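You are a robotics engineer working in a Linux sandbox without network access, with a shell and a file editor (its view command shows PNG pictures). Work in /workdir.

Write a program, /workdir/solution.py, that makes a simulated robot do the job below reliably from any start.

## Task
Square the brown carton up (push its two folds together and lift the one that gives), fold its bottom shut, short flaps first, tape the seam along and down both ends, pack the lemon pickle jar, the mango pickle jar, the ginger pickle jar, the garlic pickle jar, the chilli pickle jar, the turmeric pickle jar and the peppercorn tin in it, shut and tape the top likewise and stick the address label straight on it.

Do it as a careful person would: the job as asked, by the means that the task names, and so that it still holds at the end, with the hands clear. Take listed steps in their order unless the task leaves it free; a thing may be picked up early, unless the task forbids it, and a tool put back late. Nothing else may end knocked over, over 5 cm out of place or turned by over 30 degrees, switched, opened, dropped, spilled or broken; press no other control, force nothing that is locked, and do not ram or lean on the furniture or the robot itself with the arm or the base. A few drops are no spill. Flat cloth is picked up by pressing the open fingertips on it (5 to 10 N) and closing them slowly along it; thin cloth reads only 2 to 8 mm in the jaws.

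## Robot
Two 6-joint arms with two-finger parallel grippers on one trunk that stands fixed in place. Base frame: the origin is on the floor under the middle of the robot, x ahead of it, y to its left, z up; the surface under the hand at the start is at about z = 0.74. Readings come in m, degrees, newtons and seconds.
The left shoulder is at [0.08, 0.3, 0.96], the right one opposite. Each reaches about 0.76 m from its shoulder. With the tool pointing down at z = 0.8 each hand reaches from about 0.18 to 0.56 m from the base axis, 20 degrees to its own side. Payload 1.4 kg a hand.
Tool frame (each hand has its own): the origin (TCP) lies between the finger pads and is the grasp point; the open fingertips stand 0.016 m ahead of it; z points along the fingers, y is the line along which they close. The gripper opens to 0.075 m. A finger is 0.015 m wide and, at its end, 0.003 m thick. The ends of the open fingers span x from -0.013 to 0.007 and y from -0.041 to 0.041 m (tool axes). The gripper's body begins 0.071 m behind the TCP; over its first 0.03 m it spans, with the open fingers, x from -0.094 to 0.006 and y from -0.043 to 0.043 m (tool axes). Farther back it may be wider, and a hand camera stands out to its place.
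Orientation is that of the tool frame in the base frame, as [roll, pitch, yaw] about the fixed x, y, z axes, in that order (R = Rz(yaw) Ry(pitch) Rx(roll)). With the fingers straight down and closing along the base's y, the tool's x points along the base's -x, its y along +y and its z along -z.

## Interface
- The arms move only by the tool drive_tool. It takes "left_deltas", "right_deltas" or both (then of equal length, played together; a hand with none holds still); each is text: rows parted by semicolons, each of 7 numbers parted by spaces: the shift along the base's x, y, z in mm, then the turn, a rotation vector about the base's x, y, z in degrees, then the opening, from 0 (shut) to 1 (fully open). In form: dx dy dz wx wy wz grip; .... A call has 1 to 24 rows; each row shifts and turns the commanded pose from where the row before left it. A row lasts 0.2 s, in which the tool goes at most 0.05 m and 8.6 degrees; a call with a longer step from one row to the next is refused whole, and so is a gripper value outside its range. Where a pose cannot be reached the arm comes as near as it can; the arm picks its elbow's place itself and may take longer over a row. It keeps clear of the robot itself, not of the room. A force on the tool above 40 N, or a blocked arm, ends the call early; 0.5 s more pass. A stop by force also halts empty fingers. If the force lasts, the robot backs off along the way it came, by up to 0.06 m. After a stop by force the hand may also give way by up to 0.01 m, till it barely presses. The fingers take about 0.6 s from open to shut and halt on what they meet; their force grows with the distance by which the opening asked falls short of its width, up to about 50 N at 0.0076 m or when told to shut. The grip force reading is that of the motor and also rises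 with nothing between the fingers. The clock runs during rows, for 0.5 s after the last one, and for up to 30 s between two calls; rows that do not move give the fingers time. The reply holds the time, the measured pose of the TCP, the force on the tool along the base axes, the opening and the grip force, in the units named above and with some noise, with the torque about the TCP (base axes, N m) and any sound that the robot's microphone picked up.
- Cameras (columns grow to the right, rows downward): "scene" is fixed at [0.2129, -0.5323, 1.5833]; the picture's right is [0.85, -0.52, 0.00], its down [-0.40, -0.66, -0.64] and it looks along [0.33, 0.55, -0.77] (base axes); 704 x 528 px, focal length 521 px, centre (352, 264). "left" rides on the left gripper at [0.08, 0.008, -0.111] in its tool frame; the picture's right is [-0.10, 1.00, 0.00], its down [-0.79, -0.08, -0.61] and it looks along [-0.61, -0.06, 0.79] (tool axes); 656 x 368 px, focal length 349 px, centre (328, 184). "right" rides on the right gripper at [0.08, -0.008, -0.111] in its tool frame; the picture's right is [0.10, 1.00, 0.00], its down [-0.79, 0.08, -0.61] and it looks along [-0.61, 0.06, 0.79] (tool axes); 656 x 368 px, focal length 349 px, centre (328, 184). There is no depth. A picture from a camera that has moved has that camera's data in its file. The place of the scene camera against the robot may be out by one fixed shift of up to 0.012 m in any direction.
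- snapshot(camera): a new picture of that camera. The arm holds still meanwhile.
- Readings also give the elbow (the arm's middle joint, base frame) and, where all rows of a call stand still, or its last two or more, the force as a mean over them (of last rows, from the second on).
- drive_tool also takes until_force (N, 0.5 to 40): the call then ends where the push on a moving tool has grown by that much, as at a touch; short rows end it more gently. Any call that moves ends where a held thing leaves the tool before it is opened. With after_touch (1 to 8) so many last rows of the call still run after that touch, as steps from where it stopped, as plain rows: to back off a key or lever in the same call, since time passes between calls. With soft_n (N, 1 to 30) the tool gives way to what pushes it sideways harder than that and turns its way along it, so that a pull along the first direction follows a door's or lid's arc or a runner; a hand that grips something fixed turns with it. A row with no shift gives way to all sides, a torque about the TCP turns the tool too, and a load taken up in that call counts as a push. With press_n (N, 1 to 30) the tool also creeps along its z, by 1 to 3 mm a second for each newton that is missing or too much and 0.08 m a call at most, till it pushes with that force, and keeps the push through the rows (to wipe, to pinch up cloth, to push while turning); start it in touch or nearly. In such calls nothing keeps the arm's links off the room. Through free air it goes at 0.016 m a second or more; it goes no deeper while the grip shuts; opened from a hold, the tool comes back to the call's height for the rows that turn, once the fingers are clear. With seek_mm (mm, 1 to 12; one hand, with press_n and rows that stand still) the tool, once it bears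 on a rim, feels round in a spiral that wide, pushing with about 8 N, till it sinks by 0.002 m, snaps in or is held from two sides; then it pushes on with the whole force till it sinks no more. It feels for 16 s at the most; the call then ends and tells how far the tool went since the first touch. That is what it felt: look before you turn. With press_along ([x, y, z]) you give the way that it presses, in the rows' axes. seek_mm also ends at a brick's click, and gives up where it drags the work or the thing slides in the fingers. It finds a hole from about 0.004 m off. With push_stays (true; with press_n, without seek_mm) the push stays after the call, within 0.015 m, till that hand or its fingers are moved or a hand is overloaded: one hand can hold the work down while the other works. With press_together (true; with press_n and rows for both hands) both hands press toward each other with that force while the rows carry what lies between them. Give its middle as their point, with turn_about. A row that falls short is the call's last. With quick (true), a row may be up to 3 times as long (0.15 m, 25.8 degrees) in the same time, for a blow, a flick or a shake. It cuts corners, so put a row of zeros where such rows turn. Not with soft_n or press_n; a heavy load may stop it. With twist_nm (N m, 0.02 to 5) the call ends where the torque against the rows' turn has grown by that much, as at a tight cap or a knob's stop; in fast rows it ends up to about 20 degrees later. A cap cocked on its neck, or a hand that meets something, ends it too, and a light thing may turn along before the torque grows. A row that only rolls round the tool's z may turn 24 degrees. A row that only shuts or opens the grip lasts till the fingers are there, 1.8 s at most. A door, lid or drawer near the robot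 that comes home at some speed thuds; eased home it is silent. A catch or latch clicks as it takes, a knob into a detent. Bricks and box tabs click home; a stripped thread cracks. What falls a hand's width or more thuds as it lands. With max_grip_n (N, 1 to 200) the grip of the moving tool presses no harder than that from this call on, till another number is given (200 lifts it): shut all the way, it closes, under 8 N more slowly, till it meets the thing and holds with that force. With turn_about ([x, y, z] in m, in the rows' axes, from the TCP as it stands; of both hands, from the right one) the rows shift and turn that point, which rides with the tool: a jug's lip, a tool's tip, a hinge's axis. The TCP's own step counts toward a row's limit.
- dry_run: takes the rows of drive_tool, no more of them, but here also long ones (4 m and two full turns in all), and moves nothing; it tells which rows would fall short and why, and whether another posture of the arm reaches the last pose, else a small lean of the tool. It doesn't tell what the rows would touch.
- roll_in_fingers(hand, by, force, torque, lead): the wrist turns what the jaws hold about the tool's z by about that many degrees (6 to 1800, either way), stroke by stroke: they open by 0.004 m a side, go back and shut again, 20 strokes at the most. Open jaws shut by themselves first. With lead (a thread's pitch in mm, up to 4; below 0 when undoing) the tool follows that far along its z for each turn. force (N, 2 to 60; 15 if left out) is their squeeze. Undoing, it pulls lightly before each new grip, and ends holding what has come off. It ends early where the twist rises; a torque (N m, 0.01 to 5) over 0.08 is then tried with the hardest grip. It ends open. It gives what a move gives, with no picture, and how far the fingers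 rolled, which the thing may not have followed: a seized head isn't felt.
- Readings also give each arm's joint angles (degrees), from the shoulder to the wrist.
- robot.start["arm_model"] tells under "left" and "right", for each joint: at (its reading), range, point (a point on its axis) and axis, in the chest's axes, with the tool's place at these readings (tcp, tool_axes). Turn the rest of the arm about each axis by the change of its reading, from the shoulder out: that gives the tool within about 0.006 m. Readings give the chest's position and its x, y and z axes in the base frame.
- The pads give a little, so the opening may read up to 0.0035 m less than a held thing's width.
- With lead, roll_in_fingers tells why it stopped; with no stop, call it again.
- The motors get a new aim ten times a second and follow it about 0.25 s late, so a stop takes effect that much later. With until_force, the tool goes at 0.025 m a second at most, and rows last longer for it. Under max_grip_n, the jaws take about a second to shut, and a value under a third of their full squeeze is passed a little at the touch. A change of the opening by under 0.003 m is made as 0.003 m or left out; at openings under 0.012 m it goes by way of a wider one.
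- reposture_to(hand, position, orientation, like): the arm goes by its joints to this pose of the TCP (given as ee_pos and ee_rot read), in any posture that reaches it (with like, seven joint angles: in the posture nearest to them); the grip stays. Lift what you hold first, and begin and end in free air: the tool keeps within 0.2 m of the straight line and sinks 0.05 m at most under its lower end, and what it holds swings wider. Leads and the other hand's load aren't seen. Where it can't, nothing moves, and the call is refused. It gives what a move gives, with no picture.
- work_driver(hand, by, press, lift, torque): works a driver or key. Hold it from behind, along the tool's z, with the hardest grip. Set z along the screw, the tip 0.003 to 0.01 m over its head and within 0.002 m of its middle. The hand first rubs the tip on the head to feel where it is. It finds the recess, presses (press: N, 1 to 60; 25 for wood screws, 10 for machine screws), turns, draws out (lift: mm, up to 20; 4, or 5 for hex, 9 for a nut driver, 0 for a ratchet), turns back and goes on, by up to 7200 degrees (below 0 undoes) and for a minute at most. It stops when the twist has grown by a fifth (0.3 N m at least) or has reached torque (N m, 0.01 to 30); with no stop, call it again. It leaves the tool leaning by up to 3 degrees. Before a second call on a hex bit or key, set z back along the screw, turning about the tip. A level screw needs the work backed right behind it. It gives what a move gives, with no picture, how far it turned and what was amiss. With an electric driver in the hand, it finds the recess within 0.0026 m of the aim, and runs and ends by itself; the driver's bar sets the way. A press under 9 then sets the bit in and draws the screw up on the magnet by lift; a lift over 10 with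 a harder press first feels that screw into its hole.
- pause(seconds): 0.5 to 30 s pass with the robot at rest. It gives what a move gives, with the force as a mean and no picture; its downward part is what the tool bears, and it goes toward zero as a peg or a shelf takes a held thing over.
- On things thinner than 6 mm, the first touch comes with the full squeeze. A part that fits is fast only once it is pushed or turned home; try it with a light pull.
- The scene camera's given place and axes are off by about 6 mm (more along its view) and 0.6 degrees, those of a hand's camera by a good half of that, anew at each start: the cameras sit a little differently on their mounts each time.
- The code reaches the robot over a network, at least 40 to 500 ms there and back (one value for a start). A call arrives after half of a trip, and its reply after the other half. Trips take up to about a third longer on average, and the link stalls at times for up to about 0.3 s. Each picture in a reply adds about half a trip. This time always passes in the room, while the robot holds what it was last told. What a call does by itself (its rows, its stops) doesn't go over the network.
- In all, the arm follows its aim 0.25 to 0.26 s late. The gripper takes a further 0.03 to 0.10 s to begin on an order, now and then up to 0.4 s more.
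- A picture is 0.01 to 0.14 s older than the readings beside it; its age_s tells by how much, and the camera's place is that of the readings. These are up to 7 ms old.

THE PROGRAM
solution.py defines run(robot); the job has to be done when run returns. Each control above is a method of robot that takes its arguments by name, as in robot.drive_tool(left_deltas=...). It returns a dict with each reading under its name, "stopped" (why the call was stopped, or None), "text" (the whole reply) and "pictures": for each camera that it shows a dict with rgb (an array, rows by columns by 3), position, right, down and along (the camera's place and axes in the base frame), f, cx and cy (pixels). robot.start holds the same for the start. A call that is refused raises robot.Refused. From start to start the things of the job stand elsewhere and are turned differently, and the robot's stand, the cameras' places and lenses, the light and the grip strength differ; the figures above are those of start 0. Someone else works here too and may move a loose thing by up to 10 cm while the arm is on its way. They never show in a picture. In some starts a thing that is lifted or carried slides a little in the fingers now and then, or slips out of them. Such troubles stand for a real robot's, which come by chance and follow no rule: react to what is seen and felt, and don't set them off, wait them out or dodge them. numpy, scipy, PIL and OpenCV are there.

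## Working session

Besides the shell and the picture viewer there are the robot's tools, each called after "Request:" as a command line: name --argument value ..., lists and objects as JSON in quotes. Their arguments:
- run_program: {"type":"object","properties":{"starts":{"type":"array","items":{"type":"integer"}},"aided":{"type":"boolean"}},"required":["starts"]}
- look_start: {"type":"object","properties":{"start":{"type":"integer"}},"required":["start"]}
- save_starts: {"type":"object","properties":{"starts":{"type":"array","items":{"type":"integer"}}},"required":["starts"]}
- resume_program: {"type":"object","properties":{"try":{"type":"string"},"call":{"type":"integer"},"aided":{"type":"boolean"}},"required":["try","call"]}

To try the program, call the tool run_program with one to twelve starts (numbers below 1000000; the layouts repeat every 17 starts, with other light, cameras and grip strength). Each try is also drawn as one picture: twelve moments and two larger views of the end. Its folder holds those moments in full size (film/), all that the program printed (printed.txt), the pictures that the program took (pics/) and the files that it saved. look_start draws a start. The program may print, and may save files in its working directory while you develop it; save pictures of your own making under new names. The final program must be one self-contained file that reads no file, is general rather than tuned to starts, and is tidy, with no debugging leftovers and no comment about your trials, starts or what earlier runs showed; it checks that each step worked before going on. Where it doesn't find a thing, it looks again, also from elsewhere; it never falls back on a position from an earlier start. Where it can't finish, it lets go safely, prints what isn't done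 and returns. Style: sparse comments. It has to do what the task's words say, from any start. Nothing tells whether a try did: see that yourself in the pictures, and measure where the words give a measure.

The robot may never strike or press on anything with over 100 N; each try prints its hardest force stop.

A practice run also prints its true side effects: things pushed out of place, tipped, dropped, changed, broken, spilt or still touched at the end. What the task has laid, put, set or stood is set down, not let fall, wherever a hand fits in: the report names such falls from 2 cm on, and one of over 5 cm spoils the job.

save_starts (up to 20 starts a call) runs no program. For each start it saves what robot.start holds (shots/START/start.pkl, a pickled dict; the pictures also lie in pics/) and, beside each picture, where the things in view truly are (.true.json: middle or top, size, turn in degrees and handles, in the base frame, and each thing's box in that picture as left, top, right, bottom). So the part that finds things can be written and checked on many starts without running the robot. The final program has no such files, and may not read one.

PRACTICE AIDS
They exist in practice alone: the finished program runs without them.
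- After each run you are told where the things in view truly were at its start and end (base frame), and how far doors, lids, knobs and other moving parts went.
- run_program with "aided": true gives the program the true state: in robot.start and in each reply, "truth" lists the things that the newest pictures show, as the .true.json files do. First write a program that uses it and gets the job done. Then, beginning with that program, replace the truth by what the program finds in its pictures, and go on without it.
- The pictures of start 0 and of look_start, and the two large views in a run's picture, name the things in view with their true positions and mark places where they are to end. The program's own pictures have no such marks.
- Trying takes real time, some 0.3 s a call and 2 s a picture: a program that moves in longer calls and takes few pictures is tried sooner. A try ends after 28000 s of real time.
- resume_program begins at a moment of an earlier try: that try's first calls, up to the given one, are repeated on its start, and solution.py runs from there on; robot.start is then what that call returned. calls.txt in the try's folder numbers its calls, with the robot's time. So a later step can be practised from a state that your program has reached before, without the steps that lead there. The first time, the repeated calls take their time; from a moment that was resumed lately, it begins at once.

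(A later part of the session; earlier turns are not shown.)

```bash
cd /workdir; ls; ls dev; wc -l dev/*.py; cat solution.py | head -20; cat build.py
```

```text
build.py
dev
dev_old
dev_v10
dev_v2
dev_v3
dev_v4
dev_v5
dev_v6
dev_v7
dev_v8
dev_v9
pics
runs
shots
solution.py
start0
tmp
__pycache__
box.py
devtools.py
eyes.py
gun.py
jars.py
job.py
kin.py
layouts.py
motion.py
shape.py
sight.py
viz.py
   102 dev/box.py
   134 dev/devtools.py
   349 dev/eyes.py
    49 dev/gun.py
    49 dev/jars.py
   814 dev/job.py
   215 dev/kin.py
     7 dev/layouts.py
   159 dev/motion.py
   150 dev/shape.py
   253 dev/sight.py
    25 dev/viz.py
  2306 total
import sys; sys.path.insert(0,'/workdir/dev')
from devtools import *
def run(robot): play(robot, 7, 7, '106_start60')
import re,sys
parts=[('kin','Geometry and the arms'),('shape','Keeping clear'),('motion','Moving'),('sight','Pictures'),('box','The carton and the label'),('gun','The tape gun'),('jars','The goods'),('eyes','Finding things'),('job','The job')]
head='''"""Squares up, tapes, packs and labels a brown carton with two soft arms and three cameras."""
import collections
import contextlib
import functools
import heapq
import itertools
import math
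import re

import cv2
import numpy as np
from scipy import ndimage
from scipy.optimize import least_squares
from scipy.spatial.transform import Rotation
'''
out=head
for name,title in parts:
    s=open('/workdir/dev/%s.py'%name).read()
    s=re.sub(r'^(from \S+ import .*|import .*)\n','',s,flags=re.M)
    s=re.sub(r'\n    def report\(self, \*what\):\n        pass\n','',s)
    s=re.sub(r'^ *self\.report\(.*\n','',s,flags=re.M).strip()
    out+='\n\n# ---- %s ----\n\n%s\n'%(title,s)
compile(out,'solution.py','exec'); open(sys.argv[1] if sys.argv[1:] else '/workdir/solution.py','w').write(out); print(len(out.splitlines()),'lines, longest',max(map(len,out.splitlines())))
```

```bash
cd /workdir; sed -n 1,330p dev/job.py
```

```text
from eyes import *


class Goods(Eyes):
    """Moving the jars and the tin."""

    def others(self, name):
        return [top for key, top in self.jars.items() if key != name]

    def way_to(self, hand, name, lean, top=None):
        deep = -0.005 if name == TIN and not lean else 0.003
        return jar_grip(hand, self.jars[name] if top is None else top, lean, deep, self.others(name), self.furniture())

    def take(self, hand, name, lean):
        """Lifts one of the goods and returns the tool's height over its foot, or None if it has to be tried anew."""
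        top, path = self.jars[name], self.way_to(hand, name, lean)[1]
        self.travel({hand: path[0]}, grip={hand: 1}, rest=1)
        seen = self.check_lid(hand, name)
        self.report('lid', name, seen, top, lean)
        if seen is None:
            self.locate(name)
            seen = self.jars[name]
        if np.linalg.norm(seen - top) < 0.018 and self.way_to(hand, name, lean)[0] > 0.3:
            return self.lift(hand, name, path, seen - top)
        self.jars[name] = seen

    def lift(self, hand, name, path, shift=0 * X):
        top = self.jars[name]
        if np.linalg.norm(self.aim[hand].p - path[0].p) > 0.02:
            self.travel({OTHER[hand]: WATCH[OTHER[hand]], hand: path[0]}, grip={hand: 1})
        bias = shift + self.settle(hand, path[1].shifted(shift), 1)
        self.go({hand: path[2].shifted(bias)}, speed=0.08)
        self.jaws(hand, 0, 30)
        height = self.pose[hand].p[2] - TABLE
        self.undo = lambda: self.put(hand, name, path, top, height)
        del self.jars[name]
        self.go({hand: [loaded(hand, path[2].shifted(bias + up * Z), 2 * Z) for up in (0.01, 0.09)]}, speed=0.07, rest=1)
        if self.width[hand] < 0.035:
            raise Trouble('the %s is not in the jaws' % name)
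        self.held[hand] = moved(Pose(r=path[2].r.T), np.array([[0, 0, -0.015, 0.027], [0, 0, 0.025 - height, 0.03]]))
        return height

    def put(self, hand, name, path, top, height):
        low = Pose(top * vec(1, 1, 0) + (TABLE + height) * Z, path[2].r)
        self.travel({hand: low.shifted(0.1 * Z)})
        bias = self.settle(hand, low.shifted(0.02 * Z), 1, 0.15)
        self.go({hand: low.shifted(bias - 0.003 * Z)}, speed=0.05, rest=1)
        self.jaws(hand, 1)
        self.jars[name], self.undo, self.held = top, None, {}
        self.go({hand: [path[1], path[0]]}, speed=0.15)

    def in_the_way(self, name, balls):
        return [key for key, gap in zip(self.jars, jar_gaps(balls, list(self.jars.values()))) if key != name and gap < 0.009]

    def ways_up(self, name, frame):
        """Ways to stand a toppled jar up, or to lay it down the right way round for that, each with its cost and the room it takes."""
        blocks, (half, radius) = self.furniture(), SIZES[name][:2]

        def way(hand, low):
            path = [low.shifted(up * Z - back * low.r[:, 2]) for up, back in ((0.07, 0.04), (0.025, 0.03), (0, 0))]
            merit = roominess(hand, path, [], blocks)
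            return (path, swept(hand, path), 0.8 * (merit < 0.55)) if merit > 0.2 else None

        def goals(upright):
            turns = (0, 35, -35, 70, -70, 90, -90) if upright else (90, -90, 110, -110, 75, -75)
            for top, turn in itertools.product([self.jars[name], *self.free_places(name, reserved=False)[::4]], turns):
                x, y, toward = *top[:2], bearing(top - foot(L)) + turn
                side = Pose((x, y, TABLE + radius), tool_axes(-heading(toward), -Z))
                later = [] if upright else [way(L, side.turned(rot(Z, slip)) @ side_grips([45])[0]) for slip in (-10, 10)]
                if all(later):
                    yield top, level(x, y, TABLE + half, toward) if upright else side, [[(x, y, side.p[2], 0.032)]] + [step[1] for step in later]

        for upright, leans in ((True, (45, 35, 55)), (False, (70, 90, 110, 125, 140))):
            picks = [(len(self.in_the_way(name, pick[1])) + pick[2] + 0.01 * abs(skew), hand, grip, pick)
                     for skew, hand, grip in itertools.product((0, 18, -18), (L, R), side_grips(leans))
                     for pick in [way(hand, frame.turned(rot(Z, skew)) @ grip)] if pick]
            places = list(goals(upright)) if picks else []
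            for least, hand, grip, (path, balls, _) in sorted(picks, key=lambda pick: pick[0])[:8]:
                best, known = None, len(self.in_the_way(name, balls))
                for top, goal, more in places:
                    put = way(hand, goal @ grip)
                    if put:
                        room = np.vstack([balls, put[1], *more])
                        cost = least + put[2] + len(self.in_the_way(name, room)) - known
                        if best is None or cost < best[0] - 1.2 * (not upright):
                            best = cost + 1.2 * (not upright), room, (hand, path, put[0], top, radius + grip.p @ frame.r[2])
                        if cost < least + 0.1:
                            break
                if best:
                    yield best

    def stand_again(self, name, frame):
        """Takes the next step toward standing a toppled jar up; False if there is no way."""
        for _, room, (hand, up, down_again, top, height) in sorted(self.ways_up(name, frame), key=lambda way: way[0]):
            if not self.in_the_way(name, room):
                above = self.lift(hand, name, up) - height
                self.put(hand, name, down_again, top, down_again[2].p[2] - TABLE + above)
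                return True
            if any(self.relocate(other, avoid=room) for other in self.in_the_way(name, room)):
                return True
        return False

    def rake(self, name, frame):
        """Rolls a toppled jar a little toward the open table under the fingertips, or makes room for that; False if there is no way."""
        crest, way = frame.p + (SIZES[name][1] - 0.003) * Z, (vec(0.43, 0.3, 0) - frame.p) * vec(1, 1, 0)
        for yaw, lean in itertools.product((0, 25, -25, 45), LEANS) if np.linalg.norm(way) > 0.05 else ():
            axes = down(bearing(crest - foot(L)) + yaw, lean)
            path = [tip_pose(crest + along * unit(way) + up * Z, axes) for along, up in ((-0.016, 0.04), (-0.016, 0), (0.025, 0), (0.025, 0.04))]
            if roominess(L, path, [], self.furniture(), opening=0.026) > 0.1:
                room = np.vstack([swept(L, path, 0.026), (*frame.p + 0.025 * unit(way), 0.026)])
                if self.in_the_way(name, room):
                    return any(self.relocate(other, avoid=room) for other in self.in_the_way(name, room))
                self.travel({L: path[0]}, grip={L: 0.35})
                bias = self.settle(L, path[0], 1)
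                self.go({L: [loaded(L, pose.shifted(bias), -force * Z) for pose, force in zip(path[1:], (3, 3, 0))]}, speed=0.04)
                return True
        return False

    def locate(self, name):
        for _ in range(12):
            frame = self.find_jar(name)
            if frame is None:
                return
            self.jars[name] = vec(*frame.p[:2], TOPS[name])
            self.fence()
            if not self.stand_again(name, frame) and not self.rake(name, frame):
                self.make_way(name)
        del self.jars[name]
        raise Trouble('the %s cannot be stood up again' % name)

    def free_places(self, name, avoid=NO_BALLS, reserved=True):
        """Where one of the goods may be set down, the handiest for the left hand first."""
        spots = plane(0.315, 0.63, -0.1, min(0.445, self.edge - 0.04), TOPS[name], 0.02).reshape(-1, 3)
        room = np.linalg.norm((spots[:, None] - list(self.jars.values()))[..., :2], axis=2).min(1)
        room = np.minimum(room, jar_gaps(avoid, spots) + 0.053)
        blocks = self.furniture() + reserved * self.reserved
        clear = clearance(spots[:, None] * vec(1, 1, 0) + (TABLE + 0.01) * Z, np.zeros(1), blocks) > 0.04
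        reach = np.linalg.norm((spots - foot(L))[:, :2], axis=1)
        cost = 3 * np.maximum(reach - 0.46, 0) + np.maximum(0.085 - room, 0) + 0.2 * np.abs(spots[:, 1] - 0.4) - 0.2 * reach
        good = clear & (room > 0.066) & (reach < 0.62)
        return spots[good][np.argsort(cost[good])]

    def relocate(self, name, then=None, avoid=NO_BALLS, hands=(L, R)):
        """Moves one of the goods to a free place, where it can `then` be taken at that lean; False if there is no way."""
        for hand, lean in itertools.product(hands, LEANS):
            if self.way_to(hand, name, lean)[0] > 0.45:
                for top in self.free_places(name, avoid, hand == L)[:60]:
                    merit, path = self.way_to(hand, name, lean, top)
                    if merit > 0.55 and (then is None or self.way_to(L, name, then, top)[0] > 0.6):
                        self.travel({OTHER[hand]: WATCH[OTHER[hand]]})
                        height = self.take(hand, name, lean)
                        if height:
                            self.put(hand, name, path, top, height)
                        return True
        return False

    def make_way(self, name):
        """Moves the neighbour that most hinders the left hand on its way to one of the goods."""
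        top = self.jars[name]
        lane = np.array([(*top + d * unit((foot(L) - top) * vec(1, 1, 0)), 0.028) for d in (0.03, 0.07, 0.11, 0.15)])
        for other in sorted(set(self.jars) - {name}, key=lambda other: np.linalg.norm(self.jars[other] - lane[1, :3])):
            if self.given_way[name, other] < 2 and self.relocate(other, avoid=lane, hands=[L]):
                self.given_way[name, other] += 1
                return
        raise Trouble('there is no room to take the %s' % name)

    def tidy(self, *zones):
        """Moves the goods out of these blocks, and from where the carton is to be worked on."""
        self.reserved = [beyond(0.11 * Y, -Y), (level(*PACKING[:2], TABLE, PACKING[2]), vec(0.13, 0.1, 1)), *zones]
        for name in GOODS:
            if name not in self.jars and name not in self.packed:
                self.locate(name)
        for _ in range(20):
            self.fence()
            names = [name for name, top in self.jars.items() if clearance(top[None], np.zeros(1), self.reserved) < 0.033]
            if not names:
                return
            names.sort(key=lambda name: -np.linalg.norm(self.jars[name] - foot(L)))
            if not any(self.relocate(name, hands=[hand]) for hand in (L, R) for name in names):
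                self.make_way(names[-1])
        raise Trouble('the goods stay in the way')

    def fetch(self, name, lean):
        for _ in range(10):
            self.fence()
            if self.way_to(L, name, lean)[0] > 0.45:
                height = self.take(L, name, lean)
                if height:
                    return height
            elif not self.relocate(name, lean):
                self.make_way(name)
        raise Trouble('the %s cannot be taken' % name)

    def stow(self, name, x, y, entry, lean, camera):
        """Lowers one of the goods into the carton well clear of the flaps and the others, and only then moves it up to the wall."""
        height, box = self.fetch(name, lean), self.carton.frame
        low = max(FLOOR, 0.814 - height - 0.0003 * lean)

        def over(along, across, z):
            return Pose((box @ vec(along, across * y, 0)) * vec(1, 1, 0) + (z + height) * Z, down(bearing(box.r @ -camera), lean))

        way_in = [over(0.94 * entry, 0.65, 0.94), over(0.94 * entry, 0.65, 0.85), over(entry, 0.82, 0.832)]
        self.travel({L: way_in[0]})
        self.go({L: way_in[1]}, speed=0.12)
        bias = self.settle(L, way_in[2])
        self.go({L: [over(entry, 0.82, low + 0.012).shifted(bias), over(x, 1, low + 0.008).shifted(bias)]}, speed=0.06)
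        self.go({L: over(x, 1, low - 0.002).shifted(bias)}, speed=0.04, rest=1)
        self.report('stow', name, self.pose[L].p[2] - height, x, y)
        if self.width[L] < 0.035 or self.pose[L].p[2] - height > FLOOR + 0.022:
            self.go({L: way_in[::-1]}, speed=0.12)
            raise Trouble('the %s does not reach the floor of the carton' % name)
        self.jaws(L, (self.width[L] + 0.011) / 0.075)
        self.undo, self.held = None, {}
        self.packed.append(name)
        self.go({L: [over(0.95 * x, 0.95, 0.79).shifted(bias), over(0.8 * x, 0.65, 0.83), over(0.8 * x, 0.65, 0.89)]}, speed=0.12)


class Folding(Goods):
    """Squaring, turning and folding the carton."""

    def pinch(self, hand):
        self.jaws(hand, 0)
        self.report('flap', self.width[hand])
        if self.width[hand] < 0.0015:
            raise Trouble('the flap is not in the jaws')

    def square(self):
        """The flat carton only gives to a push that meets the free fold right at its crease, 9 mm over the table."""
        pad = vec(-0.003, -0.0375, 0.016)

        def hands(angle, force=0.0, off=0.0, lift=0.0, weight=0.0):
            """The left fingertips stop one fold; a pad of the right hand takes the other fold round its arc."""
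            base, a = self.carton.frame, math.radians(angle)
            turn, late, aside = base.r @ rot(Z, -90), np.clip((angle - 80) / 20, 0, 1), np.clip((base @ (HALF_L * X))[0] - 0.35, -0.035, 0)
            stop = base @ vec(HALF_L + 0.014, aside, lift + level_of[L])
            fold = base @ vec(0.014 - HALF_L - off - 2 * HALF_W * math.cos(a), aside, 2 * HALF_W * math.sin(a) + lift + level_of[R])
            left = eased(L, tip_pose(stop, turn @ rot(X, -35 - 0.08 * min(angle, 80)) @ down()))
            right = eased(R, tip_pose(fold, turn @ rot(Y, -25 * late) @ rot(X, 25 - 22 * late) @ down(), pad), 8, pad)
            push = force * unit(stop - fold)
            return {L: loaded(L, left, -0.8 * push * vec(1, 1, 0) - 3 * Z * (force > 0)), R: loaded(R, right, push - weight * Z)}

        def arc(start, end, force, sides=(L, R), rest=1, **more):
            poses = [hands(angle, force, **more) for angle in np.linspace(start, end, 2 + int(abs(end - start) / 5))[1:]]
            self.go({h: [pose[h] for pose in poses] for h in sides}, speed=0.08, rest=rest)
            self.report('arc', end, np.linalg.norm(self.tip(L) - self.pose[R] @ pad), self.tip(L)[2], (self.pose[R] @ pad)[2])
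            return np.linalg.norm(self.tip(L) - self.pose[R] @ pad)

        def buckle(height):
            self.go(hands(0, off=0.032, lift=0.014))
            self.go(hands(0, off=0.032, lift=-0.008), speed=0.022, rest=1)
            level_of[L], crease = self.tip(L)[2] - TABLE, min(TABLE + 0.005, (self.pose[R] @ pad)[2]) + height
            level_of[R] = crease - TABLE - 0.001
            for _ in range(5):
                self.go(hands(0, off=0.026), speed=0.05)
                self.go(hands(0, 2), speed=0.04, rest=1)
                miss = crease - (self.pose[R] @ pad)[2]
                self.report('miss', miss, crease)
                if abs(miss) < 0.0016:
                    break
                level_of[R] += 0.7 * miss
            level_of[R] -= 0.002
            if arc(0, 0, 8) > 0.365 and min(arc(0, 8, 18), arc(8, 14, 24), arc(14, 25, 18)) > 0.345:
                if 0.328 < arc(25, 45, 12) < 0.358:
                    return True
            self.go({h: self.pose[h] for h in (L, R)}, speed=0.08)
            self.go({R: [self.pose[R].shifted(-0.01 * self.carton.frame.r[:, 0] - (self.pose[R] @ pad - TABLE - 0.025) * Z), hands(0, off=0.032, lift=0.025)[R]]}, speed=0.08)
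            return False

        def drag(way):
            """Slides the flat carton away from the tape gun under the right pad."""
            steps = ((0, 0, 0.03, 0), (0, 0, 0.012, 5), (4, way, 0.012, 6), (0, way, 0.04, 0))
            self.travel({R: hands(0, off=-0.17, lift=0.05)[R]}, grip={R: 1})
            self.go({R: [hands(0, force, -0.17 - gone, lift, weight)[R] for force, gone, lift, weight in steps]}, speed=0.04)
            self.carton = self.carton.moved(self.carton.place + way * heading(self.carton.place[2]))

        heights = [0.0085, 0.007, 0.01, 0.0085]
        for _ in range(8):
            frame, angle, level_of = self.carton.frame, self.carton.angles[0], {L: 0.0, R: 0.0}
            self.tidy((frame, vec(0.225, 0.13, 1)), (frame @ Pose((0.2, -0.035, 0)), vec(0.05, 0.04, 1)))
            room = room_for(R, [hands(angle, off=0.032)[R]], [gun_block(self.gun)])
            if room < 0.008 and angle < 12:
                drag(0.02 - room)
                continue
            before = self.carton
            self.travel(hands(angle, off=0.032, lift=0.1), grip={L: 0, R: 1}, rest=1)
            if not self.fit_carton([self.look(name) for name in (L, R, 'scene')], [before]):
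                self.watch(before.folded(40))
            elif self.carton.near(before.place, 0.015, 5) and angle >= 12:
                self.go(hands(angle, off=0.032))
                arc(angle, angle, 8)
                break
            elif self.carton.near(before.place, 0.015, 5) and heights and buckle(heights.pop(0)):
                angle = 45
                break
        else:
            raise Trouble('the flat carton does not give')
        for end, force in ((60, 8), (80, 5)):
            if end > angle:
                arc(angle, end, force)
                angle = end
        arc(angle, 102, 3, [R], weight=12)
        self.go({L: [self.aim[L].shifted(self.carton.frame.r @ v) for v in (vec(0.03, 0, 0.12), vec(0.12, 0.03, 0.22))]})
        arc(102, 134, 0, [R], 15, weight=12)
        arc(134, 100, 0, [R], lift=0.008)
        self.go({R: self.aim[R].shifted(self.carton.frame.r @ vec(-0.1, 0, 0.04))})
        self.carton = self.carton.folded(85)
        self.watch(self.carton, self.carton.folded(45))
        if not 72 < self.carton.angles[0] < 108:
            raise Trouble('the carton does not stay square')

    def stand_up(self):
        """The left hand takes the upper near flap and stands the tube on its far end."""
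        if self.carton.stance == LYING:
            goal, angle = Carton(BOTTOM_UP, BOTTOM_WORK), math.radians(self.carton.angles[0])
            tube = self.carton.frame @ level(-2 * HALF_W * math.cos(angle), 0, HALF_W * (2 * math.sin(angle) - 1), -90)
            path = max((tipping(tube, goal.frame.shifted(vec(0.02, 0.003, 0)), skew) for skew in (48, 40, 56, 32, 64)), key=lambda path: min(ease_of(L, path), 1))
            self.travel({L: path[0]}, grip={L: 0.8})
            self.go({L: path[1]}, speed=0.1, rest=1)
            self.go({L: path[2]}, grip={L: 0}, speed=0.03)
            self.pinch(L)
            self.guesses.append(goal)
            self.go({L: path[3:-2]}, speed=0.12, turn=25, rest=1)
            self.go({L: path[-2:]}, speed=0.08, turn=25, rest=1)
            self.jaws(L, 0.4)
            self.go({L: [path[-1].shifted(-0.06 * path[-1].r[:, 2]), path[-1].shifted(0.05 * Z - 0.08 * path[-1].r[:, 2])]}, speed=0.12)
            self.carton = goal
            self.watch()
        if self.carton.stance != BOTTOM_UP:
            raise Trouble('the carton has not come to stand')
        self.shift(BOTTOM_WORK)
```

```bash
cd /workdir; sed -n 330,815p dev/job.py | cut -c1-220 | head -260
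```

```text
        self.shift(BOTTOM_WORK)

    def shift(self, place, within=0.011, turned=4):
        """The left hand slides the carton by a flap that stands up, till it stands well enough."""
        aim = np.array(place, float)
        for k in range(4):
            if self.carton.near(place, within + 0.003 * k, turned + k):
                return
            box, goal = self.carton.frame, self.carton.moved(place)
            if self.carton.angles[0] < 45:
                hold = box @ tip_pose(vec(HALF_L - 0.002, 0, FLAP - 0.04), tool_axes(-Z, Y))
                edge = flap_frame(box, X, self.carton.angles[0]) @ vec(0, FLAP, 0)
                path = [Pose(edge + 0.036 * Z, hold.r), Pose(edge - 0.005 * Z, hold.r), hold.shifted(0.006 * Z)]
            else:
                path = [self.pinching(-Y, self.carton.angle_of(-Y), back) for back in (0.06, 0)]
            self.travel({L: path[0]}, grip={L: 0.8})
            self.go({L: path[1:]}, speed=0.1)
            self.pinch(L)
            self.guesses.append(goal)
            self.settle(L, goal.moved(aim).frame @ box.inv() @ path[-1].shifted((self.pose[L].p - path[-1].p) * Z), speed=0.08)
            self.go({L: self.pose[L].shifted(0.005 * Z)}, grip={L: 0.5}, rest=1)
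            self.go({L: self.aim[L].shifted(-0.06 * self.aim[L].r[:, 2])})
            self.carton = goal
            self.watch()
            aim += 0.6 * np.clip(place - self.carton.place, (-0.02, -0.02, -8), (0.02, 0.02, 8))
        if not self.carton.near(place, within + 0.014, turned + 5):
            raise Trouble('the carton does not come to its place')

    def on_flap(self, hand, flap, angle, reach=0.066, off=0.004, force=0.0, tip=TIP):
        """The command that sets a fingertip on a flap, given as its wall's normal, a place along it and the tool's axes."""
        out, along, axes = flap
        frame = flap_frame(self.carton.frame, out, angle)
        pose = eased(hand, tip_pose(frame @ vec(along, reach, off), axes, tip), 12, tip)
        return loaded(hand, pose, -force * unit(frame.r[:, 2] + 0.5 * Z * abs(out[1])))

    def start_short(self, out):
        """Starts a short flap by the right wrist; pushed from upright, it would shear the open tube."""
        def holding(angle, back=0.0, force=0.0):
            pinch = tip_pose((0.053 + back) * Y - 0.005 * out, tool_axes(-0.64 * out - Y, out))
            return loaded(R, eased(R, flap_frame(self.carton.frame, out, angle) @ pinch, 6), -force * Z)

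        start = self.carton.angle_of(out)
        self.travel({R: holding(start, 0.055)}, grip={R: 0.7})
        self.go({R: holding(start)}, speed=0.1, rest=1)
        self.pinch(R)
        self.go({R: [holding(angle, force=3) for angle in np.linspace(start, 52, 5)]}, turn=25, rest=3)
        self.go({R: holding(30)}, turn=25)
        self.go({R: holding(28)}, grip={R: 0.3}, rest=1)
        self.go({R: holding(28, 0.055)}, speed=0.12)
        self.carton = self.carton.with_flap(out, 25)
        self.report('pressed')

    def fold_short(self):
        """Bends both short flaps far into the empty carton, so that they stay about level."""
        def at(h, angle, reach, off=0.005):
            axes = down(self.carton.place[2] + 90 + 90 * SIDE[h], np.interp(angle, (60, 110, 163), (30, 26, 13)))
            return self.on_flap(h, (X * SIDE[h], 0, axes), angle, reach, off, np.clip(0.05 * angle - 1, 0, 6))

        if min(self.carton.angles[:2]) >= 65:
            return
        for out in ENDS:
            if self.carton.angle_of(out) < 18:
                self.start_short(out)
        self.watch(self.carton)
        start = min(*self.carton.angles[:2], 50) - 5
        steps = [step for step in ((40, 0.066), (65, 0.066), (90, 0.06), (110, 0.06), (135, 0.054), (163, 0.05)) if step[0] > start]
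        self.travel({h: at(h, start, 0.09, 0.032) for h in (L, R)}, grip={L: 0, R: 0})
        self.go({h: [at(h, start, 0.066, 0.016)] + [at(h, *step) for step in steps] for h in (L, R)}, speed=0.1, rest=4)
        self.go({h: [at(h, *step) for step in steps[-2:-6:-1]] + [at(h, 45, 0.075, 0.025)] for h in (L, R)}, speed=0.15)
        self.carton = self.carton.folded(90, 90, *self.carton.angles[2:])
        self.watch(self.carton)
        if min(self.carton.angles[:2]) < 65:
            raise Trouble('a short flap stands up again')

    def pinching(self, out, angle, back=0.0, force=0.0):
        """The left tool's command that holds a long flap by its near end, with the carton pressed down against the crease's stiffness."""
        box, along = self.carton.frame, -out[1] * X
        pinch = tip_pose((0.083 + back) * along + 0.042 * Y, tool_axes(-0.42 * Y - 0.91 * along, along))
        return loaded(L, eased(L, flap_frame(box, out, angle) @ pinch, 6), -force * Z, box @ vec(0.06, 0, 0))

    def roll_in(self, out):
        """Turns a long flap inward by the wrist; a push from the side would only shove the carton away."""
        start = self.carton.angle_of(out)
        self.travel({L: self.pinching(out, start, 0.06)}, grip={L: 0.7})
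        self.go({L: self.pinching(out, start)}, speed=0.1, rest=1)
        self.pinch(L)
        self.go({L: [self.pinching(out, angle, force=6 - angle / 60) for angle in np.linspace(start, 72, 7)]}, turn=25, rest=1)
        if self.tip(L)[2] > self.carton.frame.p[2] + 0.038:
            self.go({L: [self.pinching(out, angle, force=4) for angle in (55, 40, 30)]}, turn=25)
            raise Trouble('a long flap does not turn in')
        self.carton = self.carton.with_flap(out, 70)

    def crease(self, out):
        """The right fingertips take a long flap over from the left hand and press it flat, so that it comes only half way up again."""
        flap = out, 0.02 * out[1], down(self.carton.place[2] - 78, 20)
        self.travel({R: self.on_flap(R, flap, 70, 0.062, 0.06)}, grip={R: 0})
        self.go({R: [self.on_flap(R, flap, 70, 0.062, 0.02), self.on_flap(R, flap, 72, 0.062, force=6)]}, speed=0.08)
        self.go({L: self.pinching(out, 71)}, grip={L: 0.15})
        self.go({L: self.pinching(out, 71, 0.055)}, speed=0.1)
        self.go({R: [self.on_flap(R, flap, 80, 0.06, force=8), self.on_flap(R, flap, 92, 0.058, force=10)]}, speed=0.06, rest=4)
        self.go({R: [self.on_flap(R, flap, 58, 0.062, force=1), self.on_flap(R, flap, 40, off=0.01), self.on_flap(R, flap, 40, 0.08, 0.06)]}, speed=0.1)
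        self.carton = self.carton.with_flap(out, 48)

    def fold_long(self):
        for out in (-Y, Y):
            if self.carton.angle_of(out) < 38:
                self.roll_in(out)
                self.crease(out)
                self.watch(self.carton)
            self.shift(TAPING[self.carton.stance], 0.026, 10)
        if min(self.carton.angles[2:]) < 32 or min(self.carton.angles[:2]) < 25:
            raise Trouble('the flaps do not stay folded')

    def fold_top(self):
        """The goods keep the short flaps from being creased, so the right jaws hold both down till a long flap lies on them."""
        self.shift(TOP_WORK)
        seam, pad = self.carton.place[2], vec(-0.003, -0.0385, 0.016)
        near, far = (X, -0.012, down(seam + 180, 62)), (-X, -0.04, down(seam - 90, 12))
        first, second = np.minimum(self.carton.angles[:2], 5)
        self.travel({L: self.on_flap(L, near, first, 0.06, 0.03), R: self.on_flap(R, far, second, 0.11, 0.03, tip=pad)}, grip={L: 0, R: 1})
        self.go({L: self.on_flap(L, near, first, 0.06, 0.01), R: self.on_flap(R, far, second, 0.062, 0.02, tip=pad)}, speed=0.1)
        bias = np.zeros(3)
        for a, b in ((20, 12), (45, 30), (75, 50), (101, 70), (101, 78), (101, 80)):
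            self.go({L: self.on_flap(L, near, a, 0.06 - 0.0001 * a, force=4), R: self.on_flap(R, far, b, 0.069, force=4, tip=pad).shifted(bias)}, speed=0.08)
            bias += 0.6 * (self.on_flap(R, far, b, 0.069, tip=pad).p - self.pose[R].p) * vec(1, 1, 0)
        self.go({R: [self.on_flap(R, far, 93, 0.069, force=4, tip=pad).shifted(0.7 * bias),
                     self.on_flap(R, far, 100, 0.069, force=10, tip=pad).shifted(0.5 * bias)]}, speed=0.08, rest=1)
        self.go({L: [self.on_flap(L, near, 80, 0.05, 0.01), self.on_flap(L, near, 60, 0.04, 0.04)]}, speed=0.1)
        self.report('pressed')
        self.carton = self.carton.folded(90, 90, *self.carton.angles[2:])
        self.guesses.append(self.carton)
        self.roll_in(-Y)
        self.go({R: self.pose[R].shifted(0.08 * Z - 0.02 * self.pose[R].r[:, 2])}, speed=0.12)
        self.crease(-Y)
        self.fold_long()

    def stand_on_end(self):
        """A finger pad of each hand pinches the long walls at one upper corner and lifts it till the carton stands on its other end."""
        box, goal = self.carton.frame, self.carton.moved(TURNING).frame
        axes, pads = {L: (112, 60, 270), R: (-84, 60, 90)}, {L: vec(-0.003, 0.0375, 0.016), R: vec(-0.003, -0.0375, 0.016)}
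        bias = {h: 0.008 * Z for h in axes}

        def hands(t, x, z, off=0.0, push=12.0):
            at, poses = box.toward(goal, t), {}
            for h, (toward, lean, spin) in axes.items():
                point = at @ vec(x, -SIDE[h] * (HALF_W + off), z)
                pose = eased(h, tip_pose(point, hand_axes(bearing(at.r[:, 0]) + toward, lean, spin), pads[h]), 8, pads[h])
                poses[h] = loaded(h, pose, SIDE[h] * push * at.r[:, 1], point).shifted(bias[h])
            return poses

        def carry(*steps):
            for step in steps:
                self.go(hands(*step), speed=0.08)
                left, right = (self.pose[h] @ pads[h] for h in axes)
                for h in axes:
                    bias[h] = bias[h] + 0.2 * SIDE[h] * (right - left) * Z
            return (left + right) / 2

        start, rise = (0, 0.072, -0.034), [(0.2, 0.07, -0.005), (0.6, 0.04, 0.035)]
        self.travel(hands(*start, 0.03, 0), grip={L: 1, R: 1})
        for h in axes:
            miss = box @ vec(start[1], 0, start[2]) - self.pose[h] @ pads[h]
            bias[h] = bias[h] + 0.7 * box.r @ (box.r.T @ miss * vec(1, 0, 1))
        self.go(hands(*start, push=0), speed=0.08)
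        self.guesses.append(Carton(ON_END, TURNING))
        pinch = carry(start, *rise, (1, 0, 0.084), (1, 0, 0.094), (1, -0.015, 0.04), (1, -0.022, 0.005))
        if pinch[2] > box.p[2] + 0.024:
            carry(*rise[::-1], start, (*start, 0.03, 0))
            raise Trouble('the carton does not swing onto its end')
        rim = carry((1, -0.022, 0.008, 0.03, 0)) + (WALL - 0.034) * goal.r[:, 0]
        self.carton = Carton(ON_END, (*rim[:2], TURNING[2]))
        self.go({h: self.aim[h].shifted(-0.03 * self.aim[h].r[:, 2]) for h in axes})
        self.watch(self.carton)

    def set_upright(self):
        """The right hand takes the near long flap of the carton that stands on its end, and turns the opening up."""
        rim, goal = self.carton.frame, Carton(UPRIGHT, TURNING)

        def hold(skew, along):
            return tip_pose(vec(along, HALF_W - 0.002, FLAP - 0.022), tool_axes(rot(Y, -skew) @ -Z, -X))

        def turned(t, lift):
            r = rot(Z, self.carton.place[2] * (1 - t) + 108 * t) @ rot(Y, 90 * (1 - t))
            middle = (rim @ (-Z * WALL / 2)) * (1 - t) + vec(0.45, -0.03, 0) * t
            return Pose((middle - r @ Z * WALL / 2) * vec(1, 1, 0) + Z * (TABLE + HALF_L * math.cos(t * math.pi / 2) + lift), r) @ Pose(WALL * Z)

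        grip = hold(42, -0.035)
        self.travel({R: (rim @ grip).shifted(0.04 * rim.r[:, 2] + 0.032 * Z)}, grip={R: 0.9})
        self.go({R: (rim @ grip).shifted(0.008 * Z)}, speed=0.08)
        self.pinch(R)
        self.guesses += [goal, goal.moved((0.45, -0.03, 108))]
        self.go({R: [turned(t, 0.014) @ grip for t in np.linspace(0, 1, 7)] + [turned(1, 0.003) @ grip]}, speed=0.1, turn=25)
        self.jaws(R, 0.3)
        self.go({R: turned(1, 0.006) @ hold(0, -0.02)})
        self.jaws(R, 0)
        self.go({R: goal.frame.shifted(0.004 * Z) @ hold(0, -0.02)}, speed=0.08, turn=25, rest=1)
        self.jaws(R, 0.5)
        self.go({R: self.aim[R].shifted(0.05 * Z)})
        self.carton = goal
        self.watch()

    def turn_over(self):
        if self.carton.stance == BOTTOM_UP:
            self.stand_on_end()
        if self.carton.stance == ON_END:
            self.set_upright()
        if self.carton.stance != UPRIGHT:
            raise Trouble('the carton has not turned over')

    def pack(self):
        self.tidy()
        self.shift(PACKING)
        for name, slot in zip(GOODS, SLOTS):
            if name not in self.packed:
                before = self.carton
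                self.stow(name, *slot)
                self.watch()
                if self.carton.near(before.place, 0.012, 5):
                    self.carton = before


def tipping(tube, goal, skew):
    """The left tool's poses that come up to the lying tube (x along its axis) and stand it on its far end."""
    hinge = vec(-WALL / 2, 0.03, HALF_W - 0.002)
    flat = Pose(hinge - 0.058 * X, tool_axes(heading(-skew), heading(90 - skew)))
    bent, grip = flat.turned(rot(Y, 22), hinge), flat.turned(rot(Y, 22))
    path = [tube @ grip.shifted(vec(-0.046, -0.05, 0.024)), tube @ grip.shifted(0.003 * Z)]
    for t in np.linspace(0, 1, 10):
        a = math.radians(90 * t)
        height = TABLE + (FLAP + WALL / 2) * math.sin(a) + HALF_W * math.cos(a) + (0.012 if t else 0)
        yaw = bearing(tube.r[:, 0]) * (1 - t) + (bearing(goal.r[:, 0]) - 90) * t
        carton = Pose(tube.toward(goal, t).p * vec(1, 1, 0) + height * Z, rot(Z, yaw) @ rot(Y, 90 * t))
        path.append(carton @ bent)
    return path + [carton.shifted(-0.014 * Z) @ pose for pose in (bent, flat)]


def ease_of(hand, poses, blocks=()):
    """How well a hand gets through these poses: 1 or more is with room to spare, 0 just not."""
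    balls = np.vstack([hand_balls(pose, 0.05) for pose in poses])
    return min(min(ik(hand, pose)[1] for pose in poses) / 8, clearance(balls[:, :3], balls[:, 3], [TRUNK, *blocks]) / 0.02)


class Job(Folding):
    """Taping and labelling, and getting out of trouble."""

    undo = gun_home = None

    def take_gun(self, grip):
        for _ in range(3):
            before = self.gun
            self.travel({R: (before @ grip).shifted(0.075 * Z)}, grip={R: 1}, rest=1)
            self.find_gun([self.look(R), self.look('scene')], before)
            if np.linalg.norm(self.gun.p - before.p) < 0.02 and angle_between(self.gun.r, before.r) < 10:
                bias = self.settle(R, (self.gun @ grip).shifted(0.04 * Z), 1) * vec(1, 1, 0)
                self.go({R: (self.gun @ grip).shifted(bias)}, speed=0.1, rest=2)
                self.jaws(R, 0)
                self.report('handle', self.width[R])
                if not 0.017 < self.width[R] < 0.027:
                    raise Trouble('the handle of the tape gun is not in the jaws')
                return
```

```bash
cd /workdir; sed -n 590,815p dev/job.py
```

```text
        raise Trouble('the tape gun does not stay in its place')

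    def lay_gun(self, gun, grip):
        self.undo = None
        self.go({R: (gun @ grip).shifted(0.03 * Z)}, speed=0.12)
        self.go({R: (gun @ grip).shifted(0.005 * Z)}, speed=0.05, rest=2)
        self.jaws(R, 0.7)
        self.gun, self.held = gun, {}
        self.go({R: (gun @ grip).shifted(0.08 * Z)})

    def move_gun(self, goal):
        for _ in range(3):
            self.take_gun(TURN_GRIP)
            self.gun_home = self.gun_home or self.gun
            self.go({R: (self.gun @ TURN_GRIP).shifted(0.03 * Z)}, speed=0.12)
            self.lay_gun(goal, TURN_GRIP)
            self.find_gun([self.look(R), self.look('scene')], goal)
            if np.linalg.norm(self.gun.p - goal.p) < 0.025 and angle_between(self.gun.r, goal.r) < 12:
                return
        raise Trouble('the tape gun does not come to lie right')

    def ready_gun(self):
        """Turns the gun on the table till the wrist can take it the way it is held for taping."""
        if not self.gun:
            self.find_gun([self.look('scene')])
        if ik(R, self.gun @ TAPE_GRIP)[1] < 6:
            home = (self.gun_home or self.gun).p
            point = home + vec(0.03, np.clip(-0.47 - home[1], -0.08, -0.04), 0)
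            self.move_gun(level(*point, bearing(point - foot(R)) + 80))

    def return_gun(self):
        self.move_gun(self.gun_home)

    def hold_seam(self):
        """The left hand's open fingertips press both long flaps down near their near end."""
        hold = tip_pose(self.carton.frame @ vec(0.075, 0, 0.002), down(self.carton.place[2] + 180, 30))
        self.travel({L: hold.shifted(0.08 * Z)}, grip={L: 1})
        hold = hold.shifted((self.aim[L].p - self.pose[L].p) * vec(1, 1, 0))
        self.go({L: [hold.shifted(0.035 * Z), loaded(L, hold.shifted(0.015 * Z), -8 * Z), loaded(L, hold, -18 * Z)]}, speed=0.05, rest=2)
        self.go({L: self.aim[L]}, grip={L: 0.6}, rest=2)
        self.report('hold', self.tip(L))
        if self.tip(L)[2] > self.carton.frame.p[2] + 0.018:
            raise Trouble('the long flaps do not go down')

    def roll_tape(self):
        """Rolls up the far end wall, along the seam and down the near one, finding each edge by how the roller gives."""
        box, seam, bias = self.carton.frame, self.carton.place[2], np.zeros(3)

        def roll(x, z, tilt, push=(0, 0, 0), free=(0, 0.4, 0), speed=0.05):
            self.go({R: gun_command(gun_at(box @ (vec(x, 0, z) + bias), seam, tilt), box.r @ vec(*push))}, speed=speed, turn=25)
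            at = box.inv() @ (self.pose[R] @ HOLD.inv() @ ROLLER)
            bias[:] = np.clip(bias + free * (vec(x, 0, z) - at), -0.02, 0.02)
            self.report('roll', x, z, at)
            return at

        at = roll(-0.17, -0.04, 3, speed=0.1)
        for x in np.arange(-0.16, -0.08, 0.01):
            last, at = at, roll(x, -0.05, 3, free=(0, 0.4, 0.4))
            if x - at[0] > 0.012 and at[0] - last[0] < 0.004:
                break
        wall = roll(at[0], -0.035, 3, (5, 0, 0), (0, 0.4, 0.3))[0]
        for z in np.arange(-0.015, 0.04, 0.008):
            at = roll(wall, z, 3, (4 if z < 0 else 3, 0, 0), (0, 0.4, 0.3))
            if 'rip' not in self.heard:
                roll(wall - 0.03, z, 3)
                raise Trouble('the tape does not catch on the carton')
            if at[0] > wall + 0.016:
                break
        else:
            at = roll(wall + 0.03, 0.03, 3)
        bias[2] = 0
        top = roll(max(at[0], wall + 0.028), 0.01, 0, (0, 0, -4))[2] - 0.004
        roll(-0.05, top, -10, (0, 0, -5))
        self.report('view')
        side = tip_pose(box @ vec(0.07, -0.058, 0.004), hand_axes(seam + 137, 72, 5))
        self.go({L: self.pose[L].shifted(0.03 * Z)}, speed=0.15)
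        self.go({L: side.shifted(0.03 * Z)}, grip={L: 0})
        self.go({L: loaded(L, side, -18 * Z)}, speed=0.08)
        for x, tilt in ((-0.01, -22), (0.03, -34), (0.065, -44), (0.09, -52)):
            at = roll(x, top, tilt, (0, 0, -5))
        top = at[2]
        for x in max(at[0], 0.085) + np.arange(0.008, 0.085, 0.008):
            at = roll(x, top, -55, (2, 0, -5))
            if at[2] < top - 0.008:
                break
        for k in range(5):
            at = roll(at[0] + 0.004 * k + 0.002, top - 0.028, -57, (0, 0, -1))
            if at[2] < top - 0.02:
                break
        wall = roll(at[0] - 0.012, top - 0.026, -58, (-5, 0, 0))[0]
        roll(wall, top - 0.026, -58, (-6, 0, 0))
        roll(wall, top - 0.068, -58, (-6, 0, -2))
        roll(wall, top - 0.068, -34, (-5, 0, 0))
        roll(wall + 0.028, top - 0.063, -35)
        self.go({L: self.pose[L].shifted(vec(0, 0.08, 0.05))})
        roll(wall + 0.028, 0.06, -25, speed=0.1)
        roll(0, 0.08, -25, speed=0.15)

    def tape(self):
        self.ready_gun()
        self.take_gun(TAPE_GRIP)
        rest, self.gun, self.held[R] = self.gun, None, CARRIED_GUN

        def put_back(grip=TAPE_GRIP):
            self.travel({R: (rest @ grip).shifted(0.16 * Z)})
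            self.lay_gun(rest, grip)

        self.undo = put_back
        self.go({R: (rest @ TAPE_GRIP).shifted(0.16 * Z)}, speed=0.1)
        self.travel({R: gun_command(gun_at(self.carton.frame @ vec(-0.18, 0, -0.01), self.carton.place[2], 3))}, rest=1)
        seat = self.seat_of_gun()
        if np.linalg.norm(seat.p - TAPE_GRIP.p) > 0.013:
            self.undo = lambda: put_back(seat)
            raise Trouble('the tape gun has slid in the jaws')
        self.hold_seam()
        self.heard = ''
        self.roll_tape()
        self.carton = self.carton.folded(90, 90, 90, 90)
        self.guesses.append(self.carton)
        put_back()
        self.watch()
        if 'snap' not in self.heard or min(self.carton.angles[2:]) < 75:
            raise Trouble('the tape does not hold the seam')

    def carry_label(self):
        """Peels the label off by its free end, and lays it on the carton from its other end on."""
        def axes(toward, dip):
            return hand_axes(toward, 90 - dip, -90)

        box, seam = self.carton.frame, self.carton.place[2]
        self.travel({R: viewing(R, self.label.p + vec(-0.24, 0, 0.22), self.label.p + 0.04 * Y, Y)}, grip={R: 0}, rest=1)
        self.find_label([self.look(R), self.look('scene')])
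        way = self.label.r[:, 0]
        grips = [tip_pose(self.label @ (-0.039 * X), axes(bearing(way), dip)) for dip in (28, 36, 44)]
        peel = [-0.035 * way, 0 * way, -0.065 * way + 0.0225 * Z, -0.13 * way + 0.045 * Z]
        grip = max(grips, key=lambda grip: min(room_for(R, [grip.shifted(step) for step in peel], self.carton.blocks, 0.0375), 0.03))
        self.travel({R: grip.shifted(peel[0] + 0.02 * Z)}, grip={R: 0.5})
        grip = grip.shifted(self.settle(R, grip.shifted(peel[0])))
        self.go({R: grip}, speed=0.05, rest=1)
        self.jaws(R, 0)
        self.go({R: grip.shifted(peel[-1])}, speed=0.05)
        self.go({R: self.aim[R].shifted(0.06 * Z)})
        self.report('label up')
        self.held[R] = np.array([[0, y, z, 0.04] for y in (-0.01, 0.01) for z in (0.04, 0.09)])

        def over(x, z):
            return tip_pose(box @ vec(x, 0.034, z), axes(seam + 180, 20))

        self.travel({R: over(0.05, 0.09)})
        bias = self.settle(R, over(0.038, 0.075))
        self.go({R: [over(x, z).shifted(bias) for x, z in ((0.038, 0.055), (0.046, 0.04), (0.052, 0.025), (0.056, 0.008))]}, speed=0.04)
        self.go({R: over(0.056, 0.014).shifted(bias)}, grip={R: 0.2}, speed=0.03, rest=3)
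        self.held = {}
        self.go({R: [over(0.125, 0.014).shifted(bias), over(0.125, 0.08)]}, speed=0.05)
        self.report('label down')

    def stick_label(self):
        self.guesses = []
        if not self.label_on_carton():
            self.carry_label()
        self.stuck = self.label_on_carton()
        if not self.stuck:
            raise Trouble('the label is not on the carton')

    def press_label(self):
        """Dabs the label all over with both open fingertips; a stroke would drag the carton."""
        def dab(x, y, z, force=0.0):
            return loaded(R, eased(R, tip_pose(self.stuck @ vec(x, y, z), down(self.carton.place[2] - 90, 15))), -force * Z)

        self.travel({R: dab(0, 0, 0.04)}, grip={R: 1})
        for grip, shifts in ((1, (-0.01, 0.01)), (0.25, (0,))):
            dabs = [dab(x, y, z, force) for x in shifts for y in (0, 0.028, -0.028) for z, force in ((0.016, 0), (0, 6), (0, 6), (0.016, 0))]
            self.go({R: dabs + [dab(0, 0, 0.04)]}, grip={R: grip}, speed=0.07)
        label = self.label_on_carton()
        if label is None or abs(wrap(bearing(label.r[:, 0]) - self.carton.place[2], 180)) > 10:
            raise Trouble('the label does not lie straight on the carton')

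    def recover(self):
        """Sets down what is held, lets go and draws both hands clear."""
        self.go({h: self.pose[h] for h in (L, R)}, rest=2)
        held = [h for h in (L, R) if self.undo and self.width[h] > 0.015 and not self.grip[h]]
        self.go({h: self.aim[h] for h in (L, R)}, grip={h: np.clip(self.width[h] / 0.075 + 0.15, 0.4, 1) for h in (L, R) if h not in held})
        self.go({h: self.aim[h].shifted(max(0.0, min(0.08, 1.05 - self.aim[h].p[2])) * Z - 0.03 * self.aim[h].r[:, 2]) for h in (L, R)}, speed=0.1)
        for h in (L, R):
            self.place(h, self.aim[h])
        if held:
            self.undo()
        self.undo, self.held = None, {}
        if self.guesses:
            self.watch()

    def survives(self, action):
        try:
            action(self)
            return True
        except (Trouble, self.robot.Refused) as trouble:
            print('Trouble:', trouble)
            return False

    def attempt(self, step):
        for _ in range(5):
            if self.survives(step):
                return True
            self.survives(Job.recover)
        return False

    def let_go(self):
        self.survives(lambda job: job.travel(WATCH))


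STEPS = [('look the table over', Job.survey), ('square the carton up', Job.square), ('stand it bottom up', Job.stand_up),
         ('lay the tape gun ready', Job.ready_gun), ('fold the short bottom flaps', Job.fold_short), ('fold the long bottom flaps', Job.fold_long),
         ('tape the bottom', Job.tape), ('turn the carton over', Job.turn_over), ('pack the goods', Job.pack), ('fold the top', Job.fold_top),
         ('tape the top', Job.tape), ('put the tape gun back', Job.return_gun), ('stick the label on', Job.stick_label),
         ('press the label down', Job.press_label)]


def run(robot):
    job = Job(robot)
    for k, (_, step) in enumerate(STEPS):
        if not job.attempt(step):
            job.let_go()
            print('Not done: %s.' % ', '.join(what for what, _ in STEPS[k:]))
            return
    print('Done: the carton is packed, taped and labelled.')
```

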